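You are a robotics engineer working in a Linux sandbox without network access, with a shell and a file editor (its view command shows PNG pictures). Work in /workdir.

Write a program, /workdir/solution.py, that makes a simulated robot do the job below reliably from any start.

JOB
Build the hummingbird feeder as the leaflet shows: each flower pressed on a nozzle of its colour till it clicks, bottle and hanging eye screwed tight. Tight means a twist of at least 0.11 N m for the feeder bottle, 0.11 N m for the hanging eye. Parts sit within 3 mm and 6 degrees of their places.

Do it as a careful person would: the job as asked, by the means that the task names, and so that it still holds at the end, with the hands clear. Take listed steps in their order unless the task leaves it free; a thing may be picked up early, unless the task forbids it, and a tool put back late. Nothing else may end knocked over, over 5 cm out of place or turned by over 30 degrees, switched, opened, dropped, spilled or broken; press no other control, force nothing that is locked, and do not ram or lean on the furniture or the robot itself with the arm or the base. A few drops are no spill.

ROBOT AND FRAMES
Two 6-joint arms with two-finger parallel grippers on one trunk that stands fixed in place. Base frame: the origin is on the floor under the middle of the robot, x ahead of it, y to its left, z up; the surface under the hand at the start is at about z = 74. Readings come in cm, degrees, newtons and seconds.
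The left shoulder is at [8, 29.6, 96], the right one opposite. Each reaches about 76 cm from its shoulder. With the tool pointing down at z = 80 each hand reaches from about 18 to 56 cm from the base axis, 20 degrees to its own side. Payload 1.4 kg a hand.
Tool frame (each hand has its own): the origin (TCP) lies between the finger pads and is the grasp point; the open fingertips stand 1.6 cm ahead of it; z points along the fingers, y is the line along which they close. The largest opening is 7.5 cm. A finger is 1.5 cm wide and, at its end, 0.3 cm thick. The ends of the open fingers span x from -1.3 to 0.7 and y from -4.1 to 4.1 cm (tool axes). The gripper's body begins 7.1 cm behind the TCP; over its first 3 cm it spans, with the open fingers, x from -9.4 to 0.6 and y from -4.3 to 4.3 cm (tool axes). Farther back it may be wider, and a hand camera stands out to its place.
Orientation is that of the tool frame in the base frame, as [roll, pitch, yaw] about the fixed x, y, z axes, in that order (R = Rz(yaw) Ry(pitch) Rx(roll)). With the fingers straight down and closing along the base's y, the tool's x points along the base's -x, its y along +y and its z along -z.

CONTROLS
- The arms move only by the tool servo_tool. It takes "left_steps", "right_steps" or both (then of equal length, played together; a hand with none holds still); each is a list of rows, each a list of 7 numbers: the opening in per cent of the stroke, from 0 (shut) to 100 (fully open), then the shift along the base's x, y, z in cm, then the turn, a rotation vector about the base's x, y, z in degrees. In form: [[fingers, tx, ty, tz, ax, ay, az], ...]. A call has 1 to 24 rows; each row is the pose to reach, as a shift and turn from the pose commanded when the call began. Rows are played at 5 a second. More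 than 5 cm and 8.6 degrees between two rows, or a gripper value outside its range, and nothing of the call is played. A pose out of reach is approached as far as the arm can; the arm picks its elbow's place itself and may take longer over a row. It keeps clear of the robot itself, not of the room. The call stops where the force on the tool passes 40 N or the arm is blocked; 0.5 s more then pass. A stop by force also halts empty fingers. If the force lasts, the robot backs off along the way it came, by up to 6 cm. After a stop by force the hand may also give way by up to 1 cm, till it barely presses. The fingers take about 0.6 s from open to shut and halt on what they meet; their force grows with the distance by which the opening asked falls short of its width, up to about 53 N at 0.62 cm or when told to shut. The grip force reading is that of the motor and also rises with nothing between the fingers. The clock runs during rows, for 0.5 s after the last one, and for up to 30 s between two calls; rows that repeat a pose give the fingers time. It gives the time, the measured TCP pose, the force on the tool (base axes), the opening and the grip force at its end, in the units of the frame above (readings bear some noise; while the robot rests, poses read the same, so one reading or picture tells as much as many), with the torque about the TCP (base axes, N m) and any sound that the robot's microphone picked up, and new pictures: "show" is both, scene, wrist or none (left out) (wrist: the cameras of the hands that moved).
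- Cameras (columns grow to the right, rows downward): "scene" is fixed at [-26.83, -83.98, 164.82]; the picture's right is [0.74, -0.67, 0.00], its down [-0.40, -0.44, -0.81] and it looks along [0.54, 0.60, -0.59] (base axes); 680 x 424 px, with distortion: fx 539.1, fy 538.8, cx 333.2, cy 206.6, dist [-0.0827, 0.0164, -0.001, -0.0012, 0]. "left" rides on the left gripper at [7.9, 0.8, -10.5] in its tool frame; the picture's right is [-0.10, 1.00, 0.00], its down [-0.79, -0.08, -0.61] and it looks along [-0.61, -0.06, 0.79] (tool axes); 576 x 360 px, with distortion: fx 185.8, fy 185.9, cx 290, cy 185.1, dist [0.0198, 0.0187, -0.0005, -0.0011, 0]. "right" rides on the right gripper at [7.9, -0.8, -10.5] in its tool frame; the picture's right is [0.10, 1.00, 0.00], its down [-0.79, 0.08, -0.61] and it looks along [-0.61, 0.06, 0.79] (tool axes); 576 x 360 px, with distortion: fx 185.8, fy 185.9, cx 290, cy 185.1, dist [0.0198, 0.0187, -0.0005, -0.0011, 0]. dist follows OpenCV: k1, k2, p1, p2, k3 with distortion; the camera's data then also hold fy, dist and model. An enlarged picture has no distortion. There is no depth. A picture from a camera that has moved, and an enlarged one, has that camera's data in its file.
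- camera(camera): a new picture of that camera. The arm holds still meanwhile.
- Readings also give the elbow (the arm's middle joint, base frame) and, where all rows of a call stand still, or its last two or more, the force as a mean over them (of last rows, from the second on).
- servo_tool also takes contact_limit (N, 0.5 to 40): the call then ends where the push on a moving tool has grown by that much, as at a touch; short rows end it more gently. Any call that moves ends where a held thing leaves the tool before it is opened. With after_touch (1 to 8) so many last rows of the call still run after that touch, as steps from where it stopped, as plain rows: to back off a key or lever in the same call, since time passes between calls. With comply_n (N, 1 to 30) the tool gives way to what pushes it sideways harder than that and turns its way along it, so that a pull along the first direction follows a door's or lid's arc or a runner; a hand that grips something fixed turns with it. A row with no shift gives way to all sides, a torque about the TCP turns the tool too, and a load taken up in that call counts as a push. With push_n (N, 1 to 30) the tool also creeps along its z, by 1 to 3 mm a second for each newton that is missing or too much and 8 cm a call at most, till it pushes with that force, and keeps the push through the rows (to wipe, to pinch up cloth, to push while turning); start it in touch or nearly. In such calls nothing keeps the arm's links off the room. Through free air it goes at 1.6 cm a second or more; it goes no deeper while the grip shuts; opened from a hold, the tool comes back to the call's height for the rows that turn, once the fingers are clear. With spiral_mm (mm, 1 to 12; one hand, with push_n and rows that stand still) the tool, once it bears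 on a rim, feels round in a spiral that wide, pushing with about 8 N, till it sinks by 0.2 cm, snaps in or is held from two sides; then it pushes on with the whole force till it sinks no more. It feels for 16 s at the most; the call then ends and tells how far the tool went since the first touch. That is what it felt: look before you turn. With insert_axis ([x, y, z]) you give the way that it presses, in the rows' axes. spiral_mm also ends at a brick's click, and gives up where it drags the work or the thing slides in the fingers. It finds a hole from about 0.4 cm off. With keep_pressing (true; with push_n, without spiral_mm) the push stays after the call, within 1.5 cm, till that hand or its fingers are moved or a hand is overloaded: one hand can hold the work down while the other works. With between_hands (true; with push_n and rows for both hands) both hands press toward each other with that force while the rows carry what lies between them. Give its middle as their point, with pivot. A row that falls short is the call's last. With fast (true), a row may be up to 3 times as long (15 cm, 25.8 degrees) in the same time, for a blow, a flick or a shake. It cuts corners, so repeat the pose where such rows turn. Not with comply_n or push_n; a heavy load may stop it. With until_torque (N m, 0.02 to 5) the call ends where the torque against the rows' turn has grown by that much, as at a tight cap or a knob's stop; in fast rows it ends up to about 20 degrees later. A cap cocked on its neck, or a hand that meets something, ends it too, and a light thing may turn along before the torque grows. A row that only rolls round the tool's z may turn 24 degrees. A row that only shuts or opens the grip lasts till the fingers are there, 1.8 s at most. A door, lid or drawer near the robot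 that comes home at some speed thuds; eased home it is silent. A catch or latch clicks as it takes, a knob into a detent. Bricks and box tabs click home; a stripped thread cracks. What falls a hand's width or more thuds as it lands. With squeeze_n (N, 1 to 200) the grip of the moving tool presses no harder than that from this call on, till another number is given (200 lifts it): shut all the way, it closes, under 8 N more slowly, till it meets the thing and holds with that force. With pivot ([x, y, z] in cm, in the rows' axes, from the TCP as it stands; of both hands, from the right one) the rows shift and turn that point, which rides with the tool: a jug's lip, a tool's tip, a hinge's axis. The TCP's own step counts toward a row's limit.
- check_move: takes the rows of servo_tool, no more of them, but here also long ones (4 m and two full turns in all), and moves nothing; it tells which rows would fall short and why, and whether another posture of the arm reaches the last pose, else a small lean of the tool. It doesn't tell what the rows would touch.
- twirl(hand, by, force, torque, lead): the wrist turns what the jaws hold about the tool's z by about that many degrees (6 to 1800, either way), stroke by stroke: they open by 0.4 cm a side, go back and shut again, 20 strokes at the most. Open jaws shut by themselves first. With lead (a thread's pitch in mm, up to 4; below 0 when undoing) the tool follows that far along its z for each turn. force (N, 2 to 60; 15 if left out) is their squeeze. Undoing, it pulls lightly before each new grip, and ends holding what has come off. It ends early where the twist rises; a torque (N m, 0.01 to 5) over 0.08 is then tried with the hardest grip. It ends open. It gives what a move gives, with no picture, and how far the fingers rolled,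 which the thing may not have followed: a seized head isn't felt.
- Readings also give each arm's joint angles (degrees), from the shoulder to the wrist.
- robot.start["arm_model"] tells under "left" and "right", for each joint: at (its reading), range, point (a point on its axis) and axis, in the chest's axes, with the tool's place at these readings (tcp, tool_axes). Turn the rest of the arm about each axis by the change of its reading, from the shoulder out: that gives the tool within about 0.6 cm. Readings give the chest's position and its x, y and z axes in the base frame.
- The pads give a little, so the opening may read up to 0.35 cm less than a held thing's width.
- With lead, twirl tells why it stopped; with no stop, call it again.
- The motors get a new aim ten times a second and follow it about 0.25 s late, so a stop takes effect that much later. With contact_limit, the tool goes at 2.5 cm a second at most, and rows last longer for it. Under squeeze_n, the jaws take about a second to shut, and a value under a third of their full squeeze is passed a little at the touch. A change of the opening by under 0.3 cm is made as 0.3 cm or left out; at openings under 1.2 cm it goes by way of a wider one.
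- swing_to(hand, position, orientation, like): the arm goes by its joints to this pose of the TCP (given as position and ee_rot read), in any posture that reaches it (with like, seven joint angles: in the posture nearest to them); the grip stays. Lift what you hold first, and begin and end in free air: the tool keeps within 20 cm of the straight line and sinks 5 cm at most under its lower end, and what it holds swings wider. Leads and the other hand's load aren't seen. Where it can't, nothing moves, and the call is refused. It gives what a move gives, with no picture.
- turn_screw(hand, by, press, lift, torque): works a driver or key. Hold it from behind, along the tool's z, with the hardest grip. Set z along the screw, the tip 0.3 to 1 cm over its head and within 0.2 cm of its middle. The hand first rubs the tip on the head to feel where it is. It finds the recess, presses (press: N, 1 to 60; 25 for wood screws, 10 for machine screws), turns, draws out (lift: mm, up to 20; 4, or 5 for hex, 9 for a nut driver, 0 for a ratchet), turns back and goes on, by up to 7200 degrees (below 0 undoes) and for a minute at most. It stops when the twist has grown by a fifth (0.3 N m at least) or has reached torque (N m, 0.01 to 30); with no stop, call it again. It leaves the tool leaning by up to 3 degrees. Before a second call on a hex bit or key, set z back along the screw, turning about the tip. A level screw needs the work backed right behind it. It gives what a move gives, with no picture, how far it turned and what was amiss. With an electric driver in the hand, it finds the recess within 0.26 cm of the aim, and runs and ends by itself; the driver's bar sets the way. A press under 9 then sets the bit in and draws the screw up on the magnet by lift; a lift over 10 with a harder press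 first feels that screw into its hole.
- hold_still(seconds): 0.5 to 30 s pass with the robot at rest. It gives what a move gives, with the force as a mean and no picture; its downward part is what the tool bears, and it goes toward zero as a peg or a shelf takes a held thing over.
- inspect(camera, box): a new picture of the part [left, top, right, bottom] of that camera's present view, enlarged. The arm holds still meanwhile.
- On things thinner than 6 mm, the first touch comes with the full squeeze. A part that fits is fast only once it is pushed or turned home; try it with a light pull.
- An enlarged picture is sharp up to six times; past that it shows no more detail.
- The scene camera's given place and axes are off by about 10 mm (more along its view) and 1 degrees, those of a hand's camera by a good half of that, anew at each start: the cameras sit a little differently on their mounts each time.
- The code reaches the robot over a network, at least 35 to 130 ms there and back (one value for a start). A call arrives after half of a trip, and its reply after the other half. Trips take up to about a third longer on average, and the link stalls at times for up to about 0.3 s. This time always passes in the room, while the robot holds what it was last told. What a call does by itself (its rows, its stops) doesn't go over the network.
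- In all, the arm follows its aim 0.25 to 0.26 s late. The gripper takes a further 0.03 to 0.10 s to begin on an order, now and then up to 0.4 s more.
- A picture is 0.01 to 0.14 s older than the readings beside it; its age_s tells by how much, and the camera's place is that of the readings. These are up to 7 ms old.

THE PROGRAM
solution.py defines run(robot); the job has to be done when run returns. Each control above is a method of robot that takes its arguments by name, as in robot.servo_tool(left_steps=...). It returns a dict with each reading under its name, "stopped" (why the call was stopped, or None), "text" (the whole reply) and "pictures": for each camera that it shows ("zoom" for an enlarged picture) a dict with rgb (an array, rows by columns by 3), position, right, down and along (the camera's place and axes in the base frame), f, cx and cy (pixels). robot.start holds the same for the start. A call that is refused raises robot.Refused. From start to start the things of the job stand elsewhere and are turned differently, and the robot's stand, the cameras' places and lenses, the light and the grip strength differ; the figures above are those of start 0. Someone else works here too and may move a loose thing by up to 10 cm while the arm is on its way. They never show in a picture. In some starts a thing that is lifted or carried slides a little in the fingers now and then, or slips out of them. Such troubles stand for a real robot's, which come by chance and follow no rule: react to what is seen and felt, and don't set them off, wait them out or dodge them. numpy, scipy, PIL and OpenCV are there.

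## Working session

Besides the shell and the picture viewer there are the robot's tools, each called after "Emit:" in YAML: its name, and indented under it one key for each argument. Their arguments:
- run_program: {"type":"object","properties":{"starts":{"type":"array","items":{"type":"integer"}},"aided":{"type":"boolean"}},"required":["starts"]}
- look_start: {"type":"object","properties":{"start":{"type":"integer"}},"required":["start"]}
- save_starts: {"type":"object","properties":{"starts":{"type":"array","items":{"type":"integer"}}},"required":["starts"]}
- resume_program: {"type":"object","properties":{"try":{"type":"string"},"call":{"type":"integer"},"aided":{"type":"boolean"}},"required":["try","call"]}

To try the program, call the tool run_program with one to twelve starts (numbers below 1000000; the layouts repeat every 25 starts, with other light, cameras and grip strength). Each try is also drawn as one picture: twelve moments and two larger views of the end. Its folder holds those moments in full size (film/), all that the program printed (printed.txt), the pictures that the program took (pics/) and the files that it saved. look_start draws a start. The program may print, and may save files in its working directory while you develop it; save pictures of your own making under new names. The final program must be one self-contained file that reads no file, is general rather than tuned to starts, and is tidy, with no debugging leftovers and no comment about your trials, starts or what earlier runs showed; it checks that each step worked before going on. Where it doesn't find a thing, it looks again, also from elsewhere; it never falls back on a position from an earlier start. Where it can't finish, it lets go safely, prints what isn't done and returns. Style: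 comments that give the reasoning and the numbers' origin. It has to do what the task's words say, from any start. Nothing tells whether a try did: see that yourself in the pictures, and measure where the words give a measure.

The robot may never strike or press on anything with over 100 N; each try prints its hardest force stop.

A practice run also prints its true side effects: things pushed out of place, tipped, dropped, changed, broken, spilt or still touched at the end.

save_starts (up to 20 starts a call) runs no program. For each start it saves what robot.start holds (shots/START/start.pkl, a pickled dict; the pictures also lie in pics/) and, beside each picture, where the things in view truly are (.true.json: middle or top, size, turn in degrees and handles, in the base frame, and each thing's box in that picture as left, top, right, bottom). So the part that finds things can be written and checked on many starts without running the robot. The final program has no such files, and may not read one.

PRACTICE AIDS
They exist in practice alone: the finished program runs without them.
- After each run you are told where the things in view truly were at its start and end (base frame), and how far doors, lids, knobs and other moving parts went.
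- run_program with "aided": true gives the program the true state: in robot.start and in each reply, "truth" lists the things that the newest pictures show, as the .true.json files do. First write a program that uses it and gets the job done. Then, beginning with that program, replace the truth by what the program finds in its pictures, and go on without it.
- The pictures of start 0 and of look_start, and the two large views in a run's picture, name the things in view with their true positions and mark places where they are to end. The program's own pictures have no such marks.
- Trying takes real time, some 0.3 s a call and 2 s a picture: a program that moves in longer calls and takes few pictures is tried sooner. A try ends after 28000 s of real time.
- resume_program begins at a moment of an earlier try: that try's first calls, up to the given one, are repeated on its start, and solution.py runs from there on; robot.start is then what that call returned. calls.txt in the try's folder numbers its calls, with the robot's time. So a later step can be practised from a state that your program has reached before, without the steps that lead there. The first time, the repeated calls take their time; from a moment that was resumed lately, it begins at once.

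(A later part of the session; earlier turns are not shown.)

```bash
cd /workdir; dev/final; cmp solution.py dev/final_076.py && echo final; python3 - <<'EOF'
for d in ('076_start724','076_start725'):
    L=[l.split() for l in open(f'/workdir/runs/{d}/calls.txt')]
    L=[(int(l[0]),float(l[1]),l[3]) for l in L if len(l)>3 and l[0].isdigit()]
    print(d,' '.join(f"{'['+str(b[0])+']' if b[0]%10==0 else ''}{b[2][0] if b[2][0]!='s' else ''}{round(b[1]-a[1],1) if b[2][0]=='s' or b[1]-a[1]>.9 else ''}" for a,b in zip(L,L[1:]) if (d[-1]=='4' and 270<b[0]<375) or (d[-1]=='5' and 230<b[0]<320)))
EOF
```

```text
2438 solution.py
final
076_start724 2.1 i c i 3.3 2.1 i c i [280]3.3 i c i 3.4 1.0 1.0 1.4 1.6 c [290]7.7 1.4 5.6 3.2 c 1.2 i 2.3 2.2 2.1 [300]3.0 1.8 2.4 i 4.5 i c 2.1 2.2 2.0 [310]0.9 1.2 1.6 i 2.3 c 1.3 i 2.3 2.2 [320]2.1 1.9 1.7 i 5.4 i c i 3.1 2.6 [330]i c i 3.5 2.4 1.0 1.4 1.7 c i [340]7.2 4.1 5.4 2.4 c 1.3 i 2.1 2.3 2.6 [350]1.6 2.0 i 5.7 1.2 i c 1.9 1.9 1.0 [360]1.4 1.6 i 4.5 c 1.4 i 2.3 2.2 1.7 [370]1.8 i 4.6 i c
076_start725 2.3 i 2.3 2.2 i 2.1 1.3 1.4 2.1 [240]1.2 1.3 3.2 2.8 1.5 1.4 1.4 i 6.3 c [250]3.0 i 1.8 2.2 2.2 1.9 2.4 i 5.7 0.7 [260]i c 1.9 2.0 1.0 1.3 1.6 i 1.6 c [270]1.3 i 2.2 2.2 1.8 1.7 i 5.6 i c [280]i 3.3 i c i 3.5 2.4 0.9 1.4 1.8 [290]c i 7.1 4.0 5.4 2.6 c 1.4 i 2.3 [300]2.1 2.2 2.2 2.5 1.6 2.0 i 5.8 1.7 i [310]c 2.3 1.9 1.0 1.4 1.5 i 4.0 c 1.3
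```

```bash
cd /workdir; python3 - <<'EOF'
for d,(n0,n1) in (('076_start724',(375,500)),('076_start725',(318,400))):
    L=[l.split() for l in open(f'/workdir/runs/{d}/calls.txt')]
    L=[(int(l[0]),float(l[1]),l[3]) for l in L if len(l)>3 and l[0].isdigit()]
    print(d,' '.join(f"{'['+str(b[0])+']' if b[0]%10==0 else ''}{b[2][0] if b[2][0]!='s' else ''}{round(b[1]-a[1],1) if b[2][0]=='s' or b[1]-a[1]>.9 else ''}" for a,b in zip(L,L[1:]) if n0<b[0]<n1))
EOF
```

```text
076_start724 3.1 2.1 i c [380]i 3.1 2.0 2.9 c i 3.9 0.9 1.4 1.6 [390]c i i1.3 i 4.1 i 2.0 2.3 1.8 1.6 [400]2.4 2.4 1.0 1.8 1.3 3.4 c 2.3 1.6 1.8 [410]1.6 2.3 2.4 1.0 1.0 1.4 1.3 3.5 c 2.4 [420]2.1 1.6 2.2 1.4 2.4 2.4 0.9 1.6 1.4 3.2 [430]c 2.4 2.2 1.6 1.9 1.4 2.4 2.0 1.4 1.1 [440]1.2 1.6 1.6 3.2 c 2.4 1.6 1.9 2.2 1.4 [450]1.2 1.2 1.1 1.2 1.2 1.2 1.3 1.4 1.6 c [460]i i i 5.5 c 3.8 i 2.3 2.4 2.1 [470]2.2 1.6 2.8 i 5.9 2.1 i c i 2.5 [480]2.2 i c i 2.9 3.1 1.0 1.4 1.5 c [490]i i i 5.8 c 1.4 i 2.2 2.2 1.6
076_start725 1.3 [320]i 2.3 2.1 1.6 1.8 i 4.5 i c i [330]3.3 2.2 2.2 i c i 3.5 i c i [340]3.5 i c i 3.2 2.0 2.9 c i 4.0 [350]1.0 1.4 1.6 c i i1.4 i 4.1 i 2.1 [360]2.2 2.1 1.4 2.4 2.4 0.9 1.4 1.4 3.2 c [370]2.4 1.5 1.8 1.6 2.4 2.3 1.0 1.3 1.4 3.2 [380]c 2.4 2.1 1.6 1.8 1.3 2.4 2.4 0.9 1.4 [390]1.4 3.3 c 2.3 2.2 1.5 1.8 1.8 2.3 2.2
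```

```bash
cd /workdir; python3 - <<'EOF'
for d,(n0,n1) in (('076_start724',(205,290)),('076_start725',(160,232))):
    L=[l.split() for l in open(f'/workdir/runs/{d}/calls.txt')]
    L=[(int(l[0]),float(l[1]),l[3]) for l in L if len(l)>3 and l[0].isdigit()]
    print(d,' '.join(f"{'['+str(b[0])+']' if b[0]%10==0 else ''}{b[2][0] if b[2][0]!='s' else ''}{round(b[1]-a[1],1) if b[2][0]=='s' or b[1]-a[1]>.9 else ''}" for a,b in zip(L,L[1:]) if n0<b[0]<n1))
EOF
```

```text
076_start724 3.2 2.1 2.2 i [210]c i 3.1 i c i 3.1 3.0 2.4 1.8 [220]2.2 2.1 c i 6.3 c 1.4 i 2.3 2.2 [230]2.1 2.2 2.2 1.8 1.8 i 4.8 i c i [240]3.1 i c i 3.2 2.0 1.6 1.0 1.4 1.7 [250]c i 6.5 2.8 5.4 3.2 c 3.4 i 2.1 [260]2.1 1.8 2.2 i 3.8 i c i 3.2 2.2 [270]2.2 2.1 i c i 3.3 2.1 i c i [280]3.3 i c i 3.4 1.0 1.0 1.4 1.6 c
076_start725 2.9 2.2 i c i 2.9 2.2 1.0 1.3 [170]1.8 c i 5.6 c 1.4 i 2.3 2.1 1.8 [180]1.7 i 5.4 i c i 3.0 i c i [190]3.1 1.8 1.5 1.0 1.3 1.8 c i 6.5 c [200]1.3 i 2.3 2.2 1.7 1.8 i 5.2 i c [210]i 3.3 i c i 3.5 i c i 3.4 [220]2.4 1.7 1.0 1.3 1.6 c 7.9 3.2 c 1.2 [230]i 2.3
```

```bash
cd /workdir; cat > dev/j5.py <<'EOF'
def run(robot):
    s=robot.start
    for h in ('left','right'):
        if s[h+'_position'][0]>15: print(h,s['clock'],s[h+'_position'],s[h+'_ee_rot'],'F',s[h+'_force'],'T',s[h+'_torque'],'gap',s[h+'_finger_gap'],s[h+'_finger_force'],s.get('heard'),(s.get('stopped') or '')[:90])
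EOF
cp dev/j5.py solution.py
```

```text
(no output)
```

Emit:
resume_program:
  try: "076_start725"
  call: 220

```text
start 725: the program ran to its end; ended at 343 s after 0 calls; force stops 0; side effects: feeder flower is still touched; picture: runs/080_start725/film.png
truly, at the start (base frame, cm): feeder basin middle [38.7, 4.9, 76.7], turned 156.0 degrees; feeder cover middle [63.3, 15.6, 74.9], turned -13.0 degrees; rain hood middle [45.3, -20.0, 75.7], turned -130.0 degrees; ant cup middle [36.1, -39.9, 75.0], turned -93.0 degrees; yellow feeder flower middle [45.0, 56.8, 75.0], turned -57.0 degrees; white feeder flower middle [45.2, 45.6, 75.0], turned -168.0 degrees; yellow feeder flower middle [38.6, 47.5, 75.0], turned 39.0 degrees; white feeder flower middle [44.3, 38.8, 75.0], turned -29.0 degrees; yellow feeder flower middle [58.6, 44.0, 75.0], turned 159.0 degrees; white feeder flower middle [76.9, 33.6, 75.0], turned -88.0 degrees; feeder bottle middle [64.3, -22.4, 76.8], turned 136.0 degrees; hanging eye middle [59.1, -10.8, 74.9], turned -77.0 degrees
truly, at the end (base frame, cm): feeder basin middle [31.1, -7.7, 76.7], turned 175.0 degrees; feeder cover middle [31.2, -7.7, 77.5], turned -53.0 degrees; rain hood middle [45.3, -20.0, 75.7], turned -130.0 degrees; ant cup middle [36.1, -39.9, 75.0], turned -93.0 degrees; yellow feeder flower middle [34.2, -11.6, 78.0], turned -167.0 degrees; white feeder flower middle [36.1, -7.1, 78.1], turned -142.0 degrees; yellow feeder flower middle [33.1, -3.2, 78.0], turned -85.0 degrees; white feeder flower middle [28.2, -3.8, 78.1], turned -118.0 degrees; yellow feeder flower middle [26.4, -8.3, 78.1], turned 28.0 degrees; white feeder flower middle [76.9, 33.6, 75.0], turned -88.0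 degrees; feeder bottle middle [64.3, -22.4, 76.8], turned 136.0 degrees; hanging eye middle [59.1, -10.8, 74.9], turned -77.0 degrees; table football ball middle [64.2, -39.2, 76.3], turned 98.0 degrees; small wooden dish middle [64.6, -39.5, 75.4], turned -71.0 degrees
left 343.0 [35.37, -7.68, 80.64] [179.9, -5.7, -143.5] F [3.6, -3.0, 7.1] T [0.16, -0.12, 0.01] gap 2.96 37.2 None
```

Emit:
resume_program:
  try: "076_start725"
  call: 221

```text
start 725: the program ran to its end; ended at 345 s after 0 calls; force stops 1, the hardest at 40 N; side effects: feeder flower is still touched; picture: runs/081_start725/film.png
truly, at the start (base frame, cm): feeder basin middle [38.7, 4.9, 76.7], turned 156.0 degrees; feeder cover middle [63.3, 15.6, 74.9], turned -13.0 degrees; rain hood middle [45.3, -20.0, 75.7], turned -130.0 degrees; ant cup middle [36.1, -39.9, 75.0], turned -93.0 degrees; yellow feeder flower middle [45.0, 56.8, 75.0], turned -57.0 degrees; white feeder flower middle [45.2, 45.6, 75.0], turned -168.0 degrees; yellow feeder flower middle [38.6, 47.5, 75.0], turned 39.0 degrees; white feeder flower middle [44.3, 38.8, 75.0], turned -29.0 degrees; yellow feeder flower middle [58.6, 44.0, 75.0], turned 159.0 degrees; white feeder flower middle [76.9, 33.6, 75.0], turned -88.0 degrees; feeder bottle middle [64.3, -22.4, 76.8], turned 136.0 degrees; hanging eye middle [59.1, -10.8, 74.9], turned -77.0 degrees
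truly, at the end (base frame, cm): feeder basin middle [31.1, -7.6, 76.8], turned 165.0 degrees; feeder cover middle [31.1, -7.6, 77.7], turned -52.0 degrees; rain hood middle [45.3, -20.0, 75.7], turned -130.0 degrees; ant cup middle [36.1, -39.9, 75.0], turned -93.0 degrees; yellow feeder flower middle [34.1, -11.5, 78.1], turned -166.0 degrees; white feeder flower middle [36.0, -6.9, 78.1], turned -141.0 degrees; yellow feeder flower middle [32.9, -3.1, 78.2], turned -84.0 degrees; white feeder flower middle [28.1, -3.8, 78.3], turned -117.0 degrees; yellow feeder flower middle [26.3, -8.3, 78.3], turned 29.0 degrees; white feeder flower middle [76.9, 33.6, 75.0], turned -88.0 degrees; feeder bottle middle [64.3, -22.4, 76.8], turned 136.0 degrees; hanging eye middle [59.1, -10.8, 74.9], turned -77.0 degrees; table football ball middle [64.2, -39.2, 76.3], turned 98.0 degrees; small wooden dish middle [64.6, -39.5, 75.4], turned -71.0 degrees
left 344.7 [35.24, -7.52, 80.54] [179.4, -5.6, -143.5] F [0.4, 0.0, 0.7] T [-0.01, -0.12, 0.04] gap 2.96 37.4 snap stopped in row 6 (left hand): the force on the tool passed its limit at 40 N (the readings
```

Emit:
resume_program:
  try: "076_start724"
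  call: 284

```text
start 724: the program ran to its end; ended at 458 s after 0 calls; force stops 0; side effects: feeder flower is still touched; picture: runs/082_start724/film.png
truly, at the start (base frame, cm): feeder basin middle [43.8, -9.9, 76.7], turned 88.0 degrees; feeder cover middle [72.2, 4.5, 74.9], turned -9.0 degrees; rain hood middle [68.4, -35.5, 75.7], turned 37.0 degrees; ant cup middle [42.6, -26.6, 75.0], turned -46.0 degrees; yellow feeder flower middle [40.9, 16.3, 75.0], turned -133.0 degrees; white feeder flower middle [56.7, -3.2, 75.0], turned -156.0 degrees; yellow feeder flower middle [53.6, 10.8, 75.0], turned -60.0 degrees; white feeder flower middle [70.5, 20.5, 75.0], turned 115.0 degrees; yellow feeder flower middle [48.3, 32.1, 75.0], turned -168.0 degrees; white feeder flower middle [42.5, 28.6, 75.0], turned 50.0 degrees; feeder bottle middle [65.3, -17.2, 76.8], turned -166.0 degrees; hanging eye middle [71.2, -8.0, 74.9], turned -163.0 degrees; table football ball middle [53.6, -50.7, 76.3], turned 76.0 degrees; small wooden dish middle [53.8, -51.1, 75.4], turned -92.0 degrees
truly, at the end (base frame, cm): feeder basin middle [31.6, -8.1, 76.7], turned 132.0 degrees; feeder cover middle [31.6, -8.2, 77.5], turned -43.0 degrees; rain hood middle [68.4, -35.5, 75.7], turned 37.0 degrees; ant cup middle [42.6, -26.6, 75.0], turned -46.0 degrees; yellow feeder flower middle [32.7, -3.4, 78.0], turned -179.0 degrees; white feeder flower middle [36.2, -6.8, 78.4], turned -129.0 degrees; yellow feeder flower middle [35.2, -11.5, 78.0], turned -88.0 degrees; white feeder flower middle [70.5, 20.5, 75.0], turned 115.0 degrees; yellow feeder flower middle [26.9, -9.6, 78.0], turned 118.0 degrees; white feeder flower middle [28.0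, -4.8, 78.0], turned -36.0 degrees; feeder bottle middle [65.3, -17.2, 76.8], turned -166.0 degrees; hanging eye middle [71.2, -8.0, 74.9], turned -163.0 degrees
right 458.3 [35.52, -5.64, 80.94] [-179.0, 24.1, -128.7] F [-0.2, -1.1, 2.3] T [0.0, 0.09, 0.06] gap 2.93 35.8 None
```

Emit:
resume_program:
  try: "076_start724"
  call: 285

```text
start 724: the program ran to its end; ended at 459 s after 0 calls; force stops 1, the hardest at 40 N; side effects: feeder flower is still touched; picture: runs/083_start724/film.png
truly, at the start (base frame, cm): feeder basin middle [43.8, -9.9, 76.7], turned 88.0 degrees; feeder cover middle [72.2, 4.5, 74.9], turned -9.0 degrees; rain hood middle [68.4, -35.5, 75.7], turned 37.0 degrees; ant cup middle [42.6, -26.6, 75.0], turned -46.0 degrees; yellow feeder flower middle [40.9, 16.3, 75.0], turned -133.0 degrees; white feeder flower middle [56.7, -3.2, 75.0], turned -156.0 degrees; yellow feeder flower middle [53.6, 10.8, 75.0], turned -60.0 degrees; white feeder flower middle [70.5, 20.5, 75.0], turned 115.0 degrees; yellow feeder flower middle [48.3, 32.1, 75.0], turned -168.0 degrees; white feeder flower middle [42.5, 28.6, 75.0], turned 50.0 degrees; feeder bottle middle [65.3, -17.2, 76.8], turned -166.0 degrees; hanging eye middle [71.2, -8.0, 74.9], turned -163.0 degrees; table football ball middle [53.6, -50.7, 76.3], turned 76.0 degrees; small wooden dish middle [53.8, -51.1, 75.4], turned -92.0 degrees
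truly, at the end (base frame, cm): feeder basin middle [31.6, -8.2, 76.7], turned 134.0 degrees; feeder cover middle [31.7, -8.1, 77.9], turned -43.0 degrees; rain hood middle [68.4, -35.5, 75.7], turned 37.0 degrees; ant cup middle [42.6, -26.6, 75.0], turned -46.0 degrees; yellow feeder flower middle [32.8, -3.3, 78.4], turned -180.0 degrees; white feeder flower middle [36.3, -6.7, 78.4], turned -129.0 degrees; yellow feeder flower middle [35.2, -11.5, 78.4], turned -89.0 degrees; white feeder flower middle [70.5, 20.5, 75.0], turned 115.0 degrees; yellow feeder flower middle [27.0, -9.5, 78.4], turned 117.0 degrees; white feeder flower middle [28.1, -4.7, 78.4], turned -36.0 degrees; feeder bottle middle [65.3, -17.2, 76.8], turned -166.0 degrees; hanging eye middle [71.2, -8.0, 74.9], turned -163.0 degrees
right 459.3 [35.65, -5.59, 80.95] [-178.9, 24.5, -128.7] F [1.4, 0.7, 0.0] T [0.04, -0.02, 0.04] gap 2.96 36.1 snap stopped in row 3 (right hand): the force on the tool passed its limit at 40 N (the reading
```

```bash
cd /workdir; dev/final
```

```text
2438 solution.py
```

```bash
cd /workdir; cmp solution.py dev/final_076.py && echo same; wc -l solution.py; ls; ls dev | head -80
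```

```text
same
2438 solution.py
dev
pics
runs
shots
solution.py
src
start0
a1.py
a2.py
a3.py
a4.py
a5.py
a6.py
a7.py
a8.py
a9.py
al
b1.py
b2.py
b3.py
b4.py
cal.pkl
cand.pkl
canda.pkl
candb.pkl
core.py
d2.py
d3.py
dims.py
e1.py
e2.py
e3.py
e4.py
e5.py
ed.py
eye.pkl
f1.py
fc1.py
fc2.py
fc3.py
final
final_050.py
final_064.py
final_067.py
final_076.py
fm
g1.py
g2.py
g3.py
h2.py
harness.py
j1.py
j2.py
j3.py
j4.py
j5.py
k0.py
kfit.py
kin.py
l1.py
l2.py
l3.py
lay.py
lg
lib0.py
m1.py
m2.py
m3.py
mk
mont.py
mounts.pkl
n1.py
n2.py
n3.py
n4.py
n5.py
n6.py
off.py
off2.py
ov
p1.py
p2.py
p3.py
p4.py
p5.py
p6.py
plot.py
```

```bash
cd /workdir; ls src runs | tail -40; grep -n "def " src/80_assembly.py; sed -n '/^def press_on/,/^def /p' src/80_assembly.py
```

```text
075_start705
075_start707
075_start709
075_start712
075_start716
075_start719
075_start720
075_start723
076_start724
076_start725
076_start726
076_start727
076_start728
076_start729
076_start730
076_start731
076_start732
076_start733
076_start734
076_start737
077_start731
078_start731
079_start731
080_start725
081_start725
082_start724
083_start724

src:
00_head.py
10_geometry.py
20_shapes.py
30_vision.py
35_search.py
40_beliefs.py
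50_arm.py
60_bench.py
65_survey.py
70_handling.py
80_assembly.py
35:    def __init__(self, part):
39:    def ending(self):
43:    def push(self):
47:    def twist(self):
51:    def note(self, turn, twist):
58:    def __init__(self, robot):
63:    def choose_site(self):
65:        def cost(spot):
75:    def gaps_round(self, spot):
79:    def way_to_site(self):
82:    def place_basin(self):
96:    def goal_for(self, thing, host, slants, places=((0, 0, 0),)):
103:    def see_feeder(self, arm):
116:    def jostle(self, shift):
122:    def offset(self, arm, goal, seat):
127:    def align(self, arm, goal, seat, aim):
145:    def mount(self, thing, goal, lower, sure):
173:    def height_of(self, arm, thing):
183:    def slip_on(self, arm, goal, seat, aim):
192:    def stack(self, thing, host):
200:    def free_nozzles(self, part):
205:    def tell_nozzles(self):
214:    def straighten(self, arm, goal, seat):
224:    def press_on(self, arm, goal, seat, aim):
237:    def fit_flower(self, part, count):
252:    def arc(self, arm, axis, until, step):
263:    def regrip(self, arm, thing):
265:        def best_grasp():
269:        def in_hand(grasp):
289:    def shove(self, arm):
299:    def wind(self, arm, thing, thread):
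310:    def stroke(self, arm, thing, host, thread):
324:    def touch_on(self, arm, goal, seat, aim):
355:    def tighten(self, arm, thing, host):
363:    def screw(self, thing, host):
384:    def cover_risen(self):
390:    def free_hands(self):
407:    def put_away(self, arm):
420:    def look_on_seat(self, camera, thing, goal):
429:    def recover(self):
441:    def steps(self):
453:    def attempt(self, name, step, *arguments):
470:    def clear_hands(self):
482:def run(robot):
```

```bash
cd /workdir; sed -n '1,260p' src/80_assembly.py
```

```text
# ------------------------------------------------------ building the feeder

# For each part on the feeder: the height of its seat on its host, how far above that it is clear
# of the host, and how far above it the post, nozzle or stem meets its hole. All from the shapes.
SEATS = {COVER: (2.62, 2.85, 2.8), YELLOW_FLOWER: (.4, .9, .86), WHITE_FLOWER: (.4, .9, .86), BOTTLE: (4.4, 1.1, 1.02),
         HOOD: (10.35, 6.3, 4.4), CUP: (13.75, 2.9, 2.8), EYE: (15.8, .85, .8)}
# Where the tries aim, along and across the scene camera's line of sight; its errors are mostly along it.
PECKS = [(0, 0), (0, 0), (-.17, 0), (.17, 0), (0, -.17), (0, .17), (-.32, 0), (.32, 0)]
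# The turn that takes each thread from its start to its stop.
THREADS = {BOTTLE: 900, EYE: 1090}
# So many degrees before its stop a thread's end is awaited, as the count of the turns may be off.
ENDING = 60
# How far the wrist rolls to either side in a stroke, and in one step: a fast row, or two ordinary ones.
STROKE_ROLL, WIND_STEP = 106, 13.4
# The twist in N m that counts as tight: the 0.11 asked for, and twice the error of its reading.
TIGHT = 0.15
# The least score of a sighting right on a part's seat, where little else can be.
SEATED_SCORE = 1.25
# Pressing and turning move the feeder by a cm or two. If it is further off its site, someone has moved it.
DRIFT = 3
TRIES = 14


class Thread:
    """How far a screwed part is turned, the twists read on the way, and how hard to bear down on it.

    The feeder is held by its friction on the table alone, so it turns along once the thread is
    tight, at a twist that grows with the push: about 0.01 N m for each N. Nothing can strip, but
    a feeder that is ground round under load may jerk. So the end comes in short steps, and the
    turning ends as soon as two of three readings show the twist.
    """

    def __init__(self, part):
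        self.left, self.easy, self.hard = THREADS[part], [], []

    @property
    def ending(self):
        return self.left < ENDING

    @property
    def push(self):
        return np.clip(13 + len(self.hard), 22, 30) if self.ending else 10

    @property
    def twist(self):
        # What the joints' own friction adds to the reading is known from the easy turns.
        return np.median(self.hard[-3:]) - np.median(self.easy) if len(self.hard) > 2 else 0.0

    def note(self, turn, twist):
        (self.hard if self.ending else self.easy).append(twist)
        self.left -= turn


class Assembly(Handling):

    def __init__(self, robot):
        super().__init__(robot)
        self.threads = {part: Thread(part) for part in THREADS}
        self.mounting = None

    def choose_site(self):
        """The place for the feeder that has the fewest things in its way."""
        def cost(spot):
            crowd = sum((1000 if thing is self.dish else 20) + SITE_RADIUS - gap
                        for thing, gap in self.gaps_round(spot).items() if gap < SITE_RADIUS)
            return crowd + abs(self.right.distance(spot) - 33) + 0.5 * self.left.distance(spot)

        # Nearer than this, the command for a hard push on the near nozzles would lie in the platform.
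        spots = grid(np.arange(30.5, 36), np.arange(-14, 0), [TABLE_Z])
        spots = spots[(np.abs(self.right.distance(spots) - 32.5) < 2.5) & (self.left.distance(spots) < 46.5)]
        self.site = min(spots, key=cost)

    def gaps_round(self, spot):
        return {t: length((apply(t.pose(), t.part.skin) - spot)[:, :2]).min() for t in self.things
                if t.found and t.parent is None and t is not self.basin}

    def way_to_site(self):
        return (self.site - self.basin.place) * [1, 1, 0]

    def place_basin(self):
        if self.site is None:
            self.choose_site()
        for _ in range(10):
            thing, gap = min(self.gaps_round(self.site).items(), key=lambda item: item[1])
            if gap < SITE_RADIUS - 1 and thing is not self.dish:
                self.fetch(thing)
        if length(self.way_to_site()) > 1.5:
            goal = Goal(None, spun(pose(self.site)))
            self.set_down(self.take(self.basin, goal), goal)
            self.jostle(0.3)
        if length(self.way_to_site()) > 1.5:
            raise Trouble('the basin is not where it was to go')

    def goal_for(self, thing, host, slants, places=((0, 0, 0),)):
        """The goal of a part's seats on its host; a screwed part is brought to the start of its thread."""
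        z, clear, catch = SEATS[thing.part]
        start = catch if thing.part in THREADS else 0
        seats = [seat for place in places for seat in spun(pose([*place[:2], z + start]), 10)]
        return Goal(host, seats, clear - start, slants)

    def see_feeder(self, arm):
        """Measure the feeder and the held part together, from the hand and from the scene camera."""
        feeder, held = self.family(self.basin), [arm.held] if arm.held else []
        points = np.vstack([apply(t.pose(), t.part.skin) for t in feeder + held])
        views = self.picture(arm.camera), self.picture(self.scene, points)
        for _ in range(2):
            seen = [thing for view in views for thing in self.measure_all(view, feeder + held)]
            if set(seen) & set(feeder):
                return seen
            self.jostle(1.5)
        self.basin.lose()
        raise Trouble('the feeder is not where it was')

    def jostle(self, shift):
        """Allow for the feeder having slid on the table, and the cover on the basin."""
        self.basin.unsettle(on_table(shift, 0))
        if self.cover.parent is self.basin:
            self.cover.unsettle([.04, .04, 0, 0, 0, 8 * shift])

    def offset(self, arm, goal, seat):
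        """Where the held part is from its seat: how far beside the seat's axis, and how far up it."""
        height = (arm.held.place - goal.pose(seat)[:3, 3]) @ goal.host.pose()[:3, 2]
        return arm.held.place - goal.pose(seat, height)[:3, 3] + height * UP

    def align(self, arm, goal, seat, aim):
        """Hold the part right over its seat, with its hole just clear of the post, nozzle or stem."""
        _, clear, catch = SEATS[arm.held.part]
        near = goal.clear - (clear - catch) + 0.65
        for k in range(8):
            self.see_feeder(arm)
            offset = self.offset(arm, goal, seat) - aim
            miss = length(offset[:2])
            if miss > 3:
                raise Trouble('the feeder stands otherwise than it did')
            if k and miss < max(0.1, 0.04 * k) and offset[2] < near + 1:
                return
            # The hood's skirt comes down round the stem only when it is roughly in place.
            arm.settle(shifted(self.holding(arm, goal, seat, near if miss < 1 else goal.clear + 0.6), aim), -UP, 0.08)
            arm.refuge = self.holding(arm, goal, seat, goal.clear + 1.6)[:3, 3]
            self.see_held(arm, 0.2)
        raise Trouble(f'the {arm.held.name} does not come to rest over its seat')

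    def mount(self, thing, goal, lower, sure):
        """Aim a part at its post, nozzle or stem and `lower` it until that says that it is on; returns the arm.

        Its height is then known to within `sure`. A part that may be fast on the feeder is let go
        there whatever goes wrong, or the hand would carry the feeder off.
        """
        arm = self.take(thing, goal)
        arm.home, self.mounting = False, (thing, goal)
        seat = self.carry(arm, goal)
        try:
            for peck in PECKS:
                aim = rz(heading(self.site - self.scene.place)) @ [*peck, 0]
                self.see_held(arm)
                self.align(arm, goal, seat, aim)
                self.jostle(0.1)
                arm.home = lower(arm, goal, seat, aim)
                if arm.home:
                    return arm
                arm.slide(self.holding(arm, goal, seat, goal.clear + 1))
                self.jostle(0.2)
            raise Trouble(f'the {thing.name} does not find its hole')
        finally:
            if arm.home:
                turn = rz(heading((inverse(goal.host.pose()) @ thing.pose())[:3, 0]))
                self.let_go(arm, thing, goal.host, pose(seat[:3, 3], turn), [.06, .06, sure, 1, 1, 3])
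                self.jostle(0.3)
                arm.withdraw()

    def height_of(self, arm, thing):
        """How far a part on the feeder is seen above its seat."""
        for _ in range(2):
            seen = [thing in self.see_feeder(arm)] + [self.look(camera, thing) for camera in (arm.camera, self.scene)]
            if any(seen):
                return thing.local()[2, 3] - SEATS[thing.part][0]
            thing.unsettle([.2, .2, .8, 4, 4, 15])
        thing.lose()
        raise Trouble(f'the {thing.name} is not on the feeder')

    def slip_on(self, arm, goal, seat, aim):
        catch = SEATS[arm.held.part][2]
        arm.descend(shifted(self.holding(arm, goal, seat, catch - 1), aim), 0.3)
        if self.offset(arm, goal, seat)[2] > catch - 0.5:
            return False
        # From here the post or stem leads it.
        arm.descend(shifted(arm.pose(), (-0.2 - self.offset(arm, goal, seat)[2]) * UP), 0.5)
        return self.offset(arm, goal, seat)[2] < 0.6

    def stack(self, thing, host):
        """Lower the cover over the post, or the hood or the cup over the stem."""
        arm = max(self.arms, key=lambda arm: arm.place[0])
        if thing.parent is not host:
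            arm = self.mount(thing, self.goal_for(thing, host, (-22, 55)), self.slip_on, 0.25)
        if abs(self.height_of(arm, thing)) > 0.35:
            raise Trouble(f'the {thing.name} is not down on its seat')

    def free_nozzles(self, part):
        taken = [flower.local()[:2, 3] for flower in self.flowers if flower.parent is self.cover]
        places = [nozzle_place(k) for k in range(part is WHITE_FLOWER, 6, 2)]
        return [place for place in places if all(length(place[:2] - other) > 2 for other in taken)]

    def tell_nozzles(self):
        """A flower is pressed on for good, so look from more places if the nozzles' colours are not yet seen."""
        for arm, lookout in itertools.product(self.arms[::-1], LOOKOUTS):
            if not self.nozzles_told and self.look_out(arm, lookout):
                self.see_feeder(arm)
        if not self.nozzles_told:
            self.cover.lose()
            raise Trouble('no nozzles are seen on the basin')

    def straighten(self, arm, goal, seat):
        """A flower that has turned in the fingers jams on its nozzle, so turn the hand till it is upright again."""
        arm.relax()
        self.jostle(0.3)
        self.see_held(arm, 2.5)
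        self.see_feeder(arm)
        if not self.choose_seat(arm, arm.held, arm.held.local(), arm.gap, Goal(goal.host, [seat])):
            raise Trouble(f'the {arm.held.name} has turned too far in the fingers')
        arm.slide(self.holding(arm, goal, seat, self.offset(arm, goal, seat)[2]), 0.3, LIGHT_PUSH, eased=True)

    def press_on(self, arm, goal, seat, aim):
        """Push the flower down its nozzle, harder and harder until it clicks; nothing else shows that it is fast."""
        # Until it is met, a push also bends the soft arm towards its foot; so the nozzle's tip goes in first.
        arm.descend(shifted(self.holding(arm, goal, seat, 0.4), aim), 0.3)
        arm.slide(shifted(self.holding(arm, goal, seat, 0.2), aim), 0.3, push=5)
        for push in (11, 17, 23, 29):
            if arm.home or self.offset(arm, goal, seat)[2] > 0.6:
                break
            arm.slide(arm.pose(), 0.5, push)
            if not arm.home:
                self.straighten(arm, goal, seat)
        return arm.home

    def fit_flower(self, part, count):
        """Press flowers of one colour on their nozzles until `count` of them are on."""
        loose = [flower for flower in self.flowers if flower.part is part and flower.parent is None]
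        if 3 - len(loose) >= count:
            return
        if length(self.way_to_site()) > DRIFT:
            self.place_basin()
        if self.cover.parent is not self.basin:
            self.stack(self.cover, self.basin)
        self.tell_nozzles()
        flower = min(loose, key=lambda flower: min(arm.distance(flower.place) for arm in self.arms))
        # Held at more of a slant, it would turn in the fingers when pressed.
        goal = self.goal_for(flower, self.cover, (-12, 22), self.free_nozzles(part))
        self.see_feeder(self.mount(flower, goal, self.press_on, 0.03))

    def arc(self, arm, axis, until, step):
        """Joint readings that turn the upright tool about an upright axis as far as the roll `until`."""
        T, path = arm.pose(), []
        T = pose(axis) @ pose(R=turn_onto(T[:3, 2], -UP)) @ pose(-axis) @ T
        for k in range(40):
            q = arm.joints(pose(axis, rz(step * k)) @ pose(-axis) @ T)
            if k and (q[5] - until) * step > 0:
                break
            path.append(q)
```

```bash
cd /workdir; cat src/50_arm.py
```

```text
# -------------------------------------------------------------------- arms

FULL_GAP = 7.5
EMPTY_GAP = 0.35  # half of the thinnest place that is gripped, the eye's ring
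# N m per radian, from the force readings against the joints' lag behind their commands.
JOINT_STIFFNESS = np.array([80, 80, 80, 10, 10, 10])
# What may be wrong in an arm's readings, as (usual value, deviation): the joints' zeros, the
# seat of its foot, the seat of the gripper, sag under its own weight, and a rest that changes
# with the posture. Together they make the 2 to 6 degrees that the readings are said to be off.
ARM_ERRORS = np.array([(0, 2.2)] * 6
                      + [(0, .8), (0, .8), (0, .6), (-.4, 1), (-1.3, 1), (0, 1)]
                      + [(.1, .15), (0, .15), (-.35, .15), (0, .5), (-.3, .5), (0, .5)]
                      + [(.3, .4), (.3, .4), (.5, .6), (.4, .5)]
                      + [(0, .1)] * 3 + [(0, .25)] * 3)
# The play in the gears, as the hand's camera shows it: yaw and shoulder trail their readings by this much.
BACKLASH = np.array([.15, .055, 0, 0, 0, 0])
# How far friction usually holds each joint behind its command, from the readings of free moves.
SLACK = np.array([.3, .85, .42, .38, .28, .35])
# The soft arm swings on after a sudden halt, so the last row of a fine move is split in these shares.
EASING = (.55, .82, .95)
# With the elbow straighter than this, a brisk move leaves the arm swinging by centimetres that the
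# readings do not show. So there the elbow goes only so many degrees a row, and every move is eased.
STRETCHED, ELBOW_PACE = 55, 1.2


class Arm:
    """One arm: where its tool truly is, and moves that allow for the joints' friction.

    A joint comes to rest behind its command by its `slack`, in the `way` it last moved, so that
    much is added to every command. Rows are relative to the last command, which cannot be read
    and is lost at a stop; so each move through free air corrects both `command` and `slack`.
    """

    def __init__(self, robot, beliefs, side):
        self.robot, self.beliefs, self.side = robot, beliefs, side
        self.own = beliefs.add(ARM_ERRORS[:, 1], ARM_ERRORS[:, 0])
        self.foot = pose(arm_foot(side) - 6 * UP)
        self.way, self.lag = np.zeros(6), Beliefs()
        self.command_error, self.slack_error = self.lag.add([.4] * 3 + [.8] * 3), self.lag.add([.22] * 6)
        self.opening, self.held, self.width = FULL_GAP, None, 0.0
        self.home = False  # whether the held part is, or may be, fast on the feeder
        self.refuge = None  # the place in free air from which the tool has gone straight into close quarters
        self.command = self.aim = self.q = self.joints_read(robot.start)
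        self.gap, self.twist = robot.start[side + '_finger_gap'], 0.0
        mount = inverse(forward(side, self.q)) @ picture_pose(robot.start['pictures'][side])
        self.camera = Camera(beliefs, side, self, mount, 0.5, 0.6)

    def joints_read(self, reply):
        turn = Rotation.from_euler('xyz', reply[self.side + '_ee_rot'], degrees=True).as_matrix()
        return joints_for(self.side, pose(reply[self.side + '_position'], turn))

    def read(self, reply, ways=0):
        """Take in a reply; `ways` are the signs of those joints' last moves that took up all play."""
        q = self.joints_read(reply)
        q = np.clip(np.where(ways, q - ways, self.q), q - BACKLASH, q + BACKLASH)
        moved = length(q - self.q)
        keep = np.exp(-moved / 30) * (0.85 if moved > 0.2 else 1)
        self.beliefs.fade(self.own[22:], keep, (1 - keep ** 2) * np.diag(ARM_ERRORS[22:, 1] ** 2))
        # The last centimetre or two of reach that the readings show may not be there in truth.
        stretch = 0.06 * (min(q[2], STRETCHED) - min(self.q[2], STRETCHED)) * rz(q[0])[:, 0]
        self.beliefs.fade(self.own[22:25], 1, np.outer(stretch, stretch))
        # Sag and friction change with the load on the joints.
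        keep = np.exp(-moved / 60)
        self.lag.fade(self.slack_error, keep, (1 - keep ** 2) * 0.22 ** 2 * np.eye(6))
        self.lag.fade(self.command_error, 1, (0.0015 * moved + 0.025) ** 2 * np.eye(6))
        self.q, self.gap, self.twist = q, reply[self.side + '_finger_gap'], reply[self.side + '_torque'][2]
        self.home = self.home or 'snap' in (reply.get('heard') or '')

    @property
    def slack(self):
        return np.clip(SLACK + self.lag.x[self.slack_error], 0.05, 1.6)

    def numbers(self):
        return self.own

    def pose(self, x=None, q=None):
        """The true pose of the tool at the joint readings q."""
        errors, q = (self.beliefs.x if x is None else x)[self.own], self.q if q is None else q
        places, tool = skeleton(self.side, q)
        levers = (apply(tool, [-4, 0, -9.5]) - places) @ rz(q[0]) / 30
        q = q + errors[:6] + np.r_[0, errors[18:22] * [*levers[:3, 0], -levers[3, 1]], 0]
        T = self.foot @ pose(errors[6:9], rot(errors[9:12])) @ inverse(self.foot) @ forward(self.side, q)
        return nudged(T @ pose(errors[12:15], rot(errors[15:18])), errors[22:])

    @property
    def place(self):
        return self.pose()[:3, 3]

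    def joints(self, T, rounds=2, most_lean=10):
        """The joint readings at which the tool truly has the pose T.

        High up or far out, wrist or elbow come to their ends; a steep tool then leans out a little, to keep its place.
        """
        q = joints_for(self.side, T)
        for _ in range(rounds):
            q = joints_for(self.side, T @ inverse(self.pose(q=q)) @ forward(self.side, q))
        for _ in range(most_lean):
            if q[3] > highest(q)[3] - 2 or (q[2] < JOINT_LOW[2] and T[2, 2] < -0.7):
                T = nudged(T, np.r_[0, 0, 0, -rz(q[0])[:, 1]])
                q = joints_for(self.side, T @ inverse(self.pose(q=q)) @ forward(self.side, q))
        return q

    def bearing(self, point):
        return heading(point[:2] - self.foot[:2, 3])

    def distance(self, point):
        return length(point[..., :2] - self.foot[:2, 3])

    def bodies(self, with_links):
        solids = [(finger_solids(self.gap) + [PALM], self.pose())]
        if with_links:
            T = self.pose()
            chain = [self.foot[:3, 3] - 3 * UP, *skeleton(self.side, self.q)[0], apply(T, [-4.4, 0, -10])]
            links = [rod(a, b, 4.5) for a, b in zip(chain, chain[1:])]
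            solids.append((links + [rod(apply(T, [0, 0, -12]), apply(T, CAMERA_PLACE), 1.8)], np.eye(4)))
        return solids

    def send(self, poses, ways=0, **options):
        """Play commanded poses as rows, in as many calls as it takes."""
        for first in range(0, len(poses), 24):
            start, batch = forward(self.side, self.command), poses[first:first + 24]
            rows = [[100 * self.opening / FULL_GAP, *change_between(start, T).tolist()] for T in batch]
            try:
                reply = self.robot.servo_tool(**{self.side + '_steps': rows}, **options)
            except self.robot.Refused as refusal:
                self.aim = self.q
                raise Trouble(f'a move of the {self.side} hand was refused: {refusal}') from refusal
            self.read(reply, ways)
            self.command = joints_for(self.side, batch[-1])
            if reply['stopped'] or 'out of reach' in reply['text']:
                self.lag.fade(self.command_error, 1, np.eye(6))
            if reply['stopped']:
                self.command, self.aim, self.way = self.q, self.q, np.zeros(6)
                # Whatever stopped the arm may also hold it further off its readings than usual.
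                self.beliefs.fade(self.own[22:], 1, np.diag(5 * ARM_ERRORS[22:, 1]) ** 2)
            if self.held is not None and (self.gap < EMPTY_GAP or 'left the tool' in (reply['stopped'] or '')):
                self.miss_load()
            if reply['stopped']:
                raise Trouble(f'the {self.side} hand was stopped: {reply["stopped"]}')

    def miss_load(self):
        """The held thing has slipped out. It may still stand between the fingers, so they leave straight upwards."""
        thing, self.held, self.aim = self.held, None, self.q
        thing.lose()
        self.opening = min(FULL_GAP, self.width + 1.2)
        rise = TABLE_Z + thing.part.height + 2.5 - self.place[2]
        if rise > 0:
            self.refuge = self.place + rise * UP
        raise Trouble(f'the {thing.name} has left the {self.side} hand')

    def follow(self, path, pace=3.5, push=None, eased=False, fast=False):
        """Go through the joint angles in `path`, at most `pace` cm and 7 degrees a row.

        `push` is the force in N with which the tool shall bear down meanwhile; it is 0 for a
        move that may end in a touch and None for one through free air.
        """
        poses, command, run = [forward(self.side, self.command)], self.command, np.zeros(6)
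        for q in path:
            way = np.where(np.abs(q - self.aim) > 0.1, np.sign(q - self.aim), self.way)
            run = run * (way == self.way) + np.abs(q - self.aim)
            aim = np.clip(q + way * self.slack + self.strain(q, push), JOINT_LOW - 3, JOINT_HIGH - 0.4)
            poses += self.rows_between(command, aim, pace, 20 if fast else 7)
            command, self.aim, self.way = aim, q, way
        ways, eased = self.way * (run > 0.5), eased or self.aim[2] < STRETCHED
        end = [nudged(poses[-2], share * change_between(*poses[-2:])) for share in EASING if eased] + [poses[-1]] * 2
        self.send(poses[1:-1] + end, ways, **({'fast': True} if fast else {}))
        if push is None:
            self.aim = self.q
            self.learn_lag(ways)

    def learn_lag(self, ways):
        """Correct the command and the slack of the joints that moved by where the tool has come to rest."""
        here, command = forward(self.side, self.q), forward(self.side, self.command)
        J = slopes(lambda q: change_between(here, forward(self.side, q)), self.q)
        effect = np.c_[np.eye(6), -J * ways]
        # Even the same move ends 1 mm and 0.15 degrees a joint apart; a joint at rest is anywhere in its slack.
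        noise = np.diag([.1] * 3 + [.05] * 3) ** 2 + (J * np.where(ways, .15, 1.5 * self.slack) ** 2) @ J.T
        surprise = change_between(command, forward(self.side, self.q + ways * self.slack))
        # Friction alone keeps the tool within about a cm of where it is expected.
        if length(surprise[:3]) > 1.5 + 2.5 * np.sqrt(self.lag.P[:3, :3].diagonal().max()):
            self.lag.fade(self.command_error, 1, 0.5 * np.eye(6))
            raise Blocked(f'the {self.side} hand was held back by {length(surprise[:3]):.1f} cm')
        self.lag.weigh(effect, surprise, noise)
        self.command = joints_for(self.side, nudged(command, self.lag.x[self.command_error]))
        self.lag.x[self.command_error] = 0

    def strain(self, q, push):
        """How far each joint's command must lead for a force straight down at the TCP."""
        if not push:
            return 0
        levers = slopes(lambda q: forward(self.side, q)[2, 3], q) * np.degrees(0.01)
        return np.degrees(-push * levers / JOINT_STIFFNESS)

    def rows_between(self, a, b, pace, turn):
        if (a[2] - STRETCHED) * (b[2] - STRETCHED) < -1:
            border = a + (b - a) * (STRETCHED - a[2]) / (b[2] - a[2])
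            return self.rows_between(a, border, pace, turn) + self.rows_between(border, b, pace, turn)
        count = 1 + int(abs(b[2] - a[2]) / ELBOW_PACE) * (a[2] + b[2] < 2 * STRETCHED)
        while True:
            poses = [forward(self.side, q) for q in np.linspace(a, b, count + 1)]
            steps = np.array([change_between(A, B) for A, B in zip(poses, poses[1:])])
            excess = max(length(steps[:, :3]).max() / pace, length(steps[:, 3:]).max() / turn)
            if excess <= 1:
                return poses[1:]
            count = int(count * excess) + 1

    def line(self, T):
        """Joint readings along the straight way to T."""
        start = self.pose(q=self.aim)
        change = change_between(start, T)
        count = int(1 + max(length(change[:3]) / 2, length(change[3:]) / 10))
        return [self.joints(nudged(start, change * (k + 1) / count)) for k in range(count)]

    def slide(self, T, pace=1.0, push=None, eased=False):
        self.follow(self.line(T), pace, push, eased)

    def settle(self, T, onward, tolerance=0.12):
        """Come to T with every joint's slack taken up in the way it must move next, along `onward`."""
        for _ in range(4):
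            q = self.joints(T)
            way = np.where(self.joints(shifted(T, onward)) >= q, 1, -1)
            self.follow([q - 0.7 * way, q], 1.5, eased=True)
            miss = self.place - T[:3, 3]
            if length(np.cross(miss, unit(onward))) < tolerance and length(miss) < 2.5 * tolerance:
                break

    def descend(self, T, pace=1.0):
        """Go straight to T, where the tool may touch something; what it falls short by is asked for once more."""
        way = unit(T[:3, 3] - self.place)
        self.slide(T, pace, 0, eased=True)
        short = (T[:3, 3] - self.place) @ way
        if short > 0.25:
            self.slide(shifted(T, way * min(short, 0.6)), pace, 0, eased=True)

    def relax(self):
        """Stop pressing on whatever the tool touches."""
        self.follow([self.q], push=0)

    def withdraw(self):
        self.slide(pose(self.refuge, self.pose()[:3, :3]), 1.5)
        self.refuge = None

    def grip(self, opening, **options):
        self.opening = float(np.clip(opening, 0, FULL_GAP))
        self.send([forward(self.side, self.command)] * 3, **options)
```

```bash
cd /workdir/runs; ls | awk -F_ '{print $1}' | sort | uniq -c | tail -40 | tr '\n' ' '; echo; grep -l "was stopped" 0[5-7]*/printed.txt | while read f; do echo "$f: $(grep 'was stopped' $f | cut -c1-170 | head -3 | tr '\n' '|')"; done; ls 076_start731; sed -n 1,5p 076_start731/calls.txt | cut -c1-300
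```

```text
      6 044       4 045       1 046      12 047       1 048      12 049      12 050       1 051       1 052       4 053       4 054       6 055      10 056       1 057      12 058      12 059       1 060       1 061       6 062      12 063      12 064      12 065      12 066      12 067      12 068       1 069       1 070       1 071       1 072       1 073       1 074      12 075      12 076       1 077       1 078       1 079       1 080       1 081       1 082       1 083 
050_start16/printed.txt: bottle: the right hand was stopped: stopped in row 4 (right hand): the force on the tool passed its limit at 40 N (the readings are from after the stop); the commanded po|
065_start611/printed.txt: hanging eye: the right hand was stopped: stopped in row 3 (right hand): the force on the tool passed its limit at 224 N (the readings are from after the stop); the comman|
067_start707/printed.txt: yellow flower 3: the left hand was stopped: stopped in row 1 (left hand): the force on the tool passed its limit at 40 N (the readings are from after the stop); the comma|
067_start709/printed.txt: bottle: the right hand was stopped: stopped in row 1 (right hand): the force on the tool passed its limit at 40 N (the readings are from after the stop); the commanded po|
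068_start719/printed.txt: bottle: the right hand was stopped: stopped in row 10 (right hand): the force on the tool passed its limit at 202 N (the readings are from after the stop); the commanded |
068_start720/printed.txt: bottle: the right hand was stopped: stopped in row 1 (right hand): the force on the tool passed its limit at 40 N (the readings are from after the stop); the commanded po|
076_start724/printed.txt: white flower 2: the right hand was stopped: stopped in row 3 (right hand): the force on the tool passed its limit at 40 N (the readings are from after the stop); the comm|
076_start725/printed.txt: white flower 2: the left hand was stopped: stopped in row 6 (left hand): the force on the tool passed its limit at 40 N (the readings are from after the stop); the comman|
076_start731/printed.txt: yellow flower 3: the left hand was stopped: stopped in row 8 (left hand): the force on the tool passed its limit at 203 N (the readings are from after the stop); the comm|
calls.txt
film
film.png
pics
printed.txt
solution.py
1 3.9 s servo_tool
2 7.7 s servo_tool
3 7.7 s inspect
4 11.4 s inspect
5 13.3 s inspect
```

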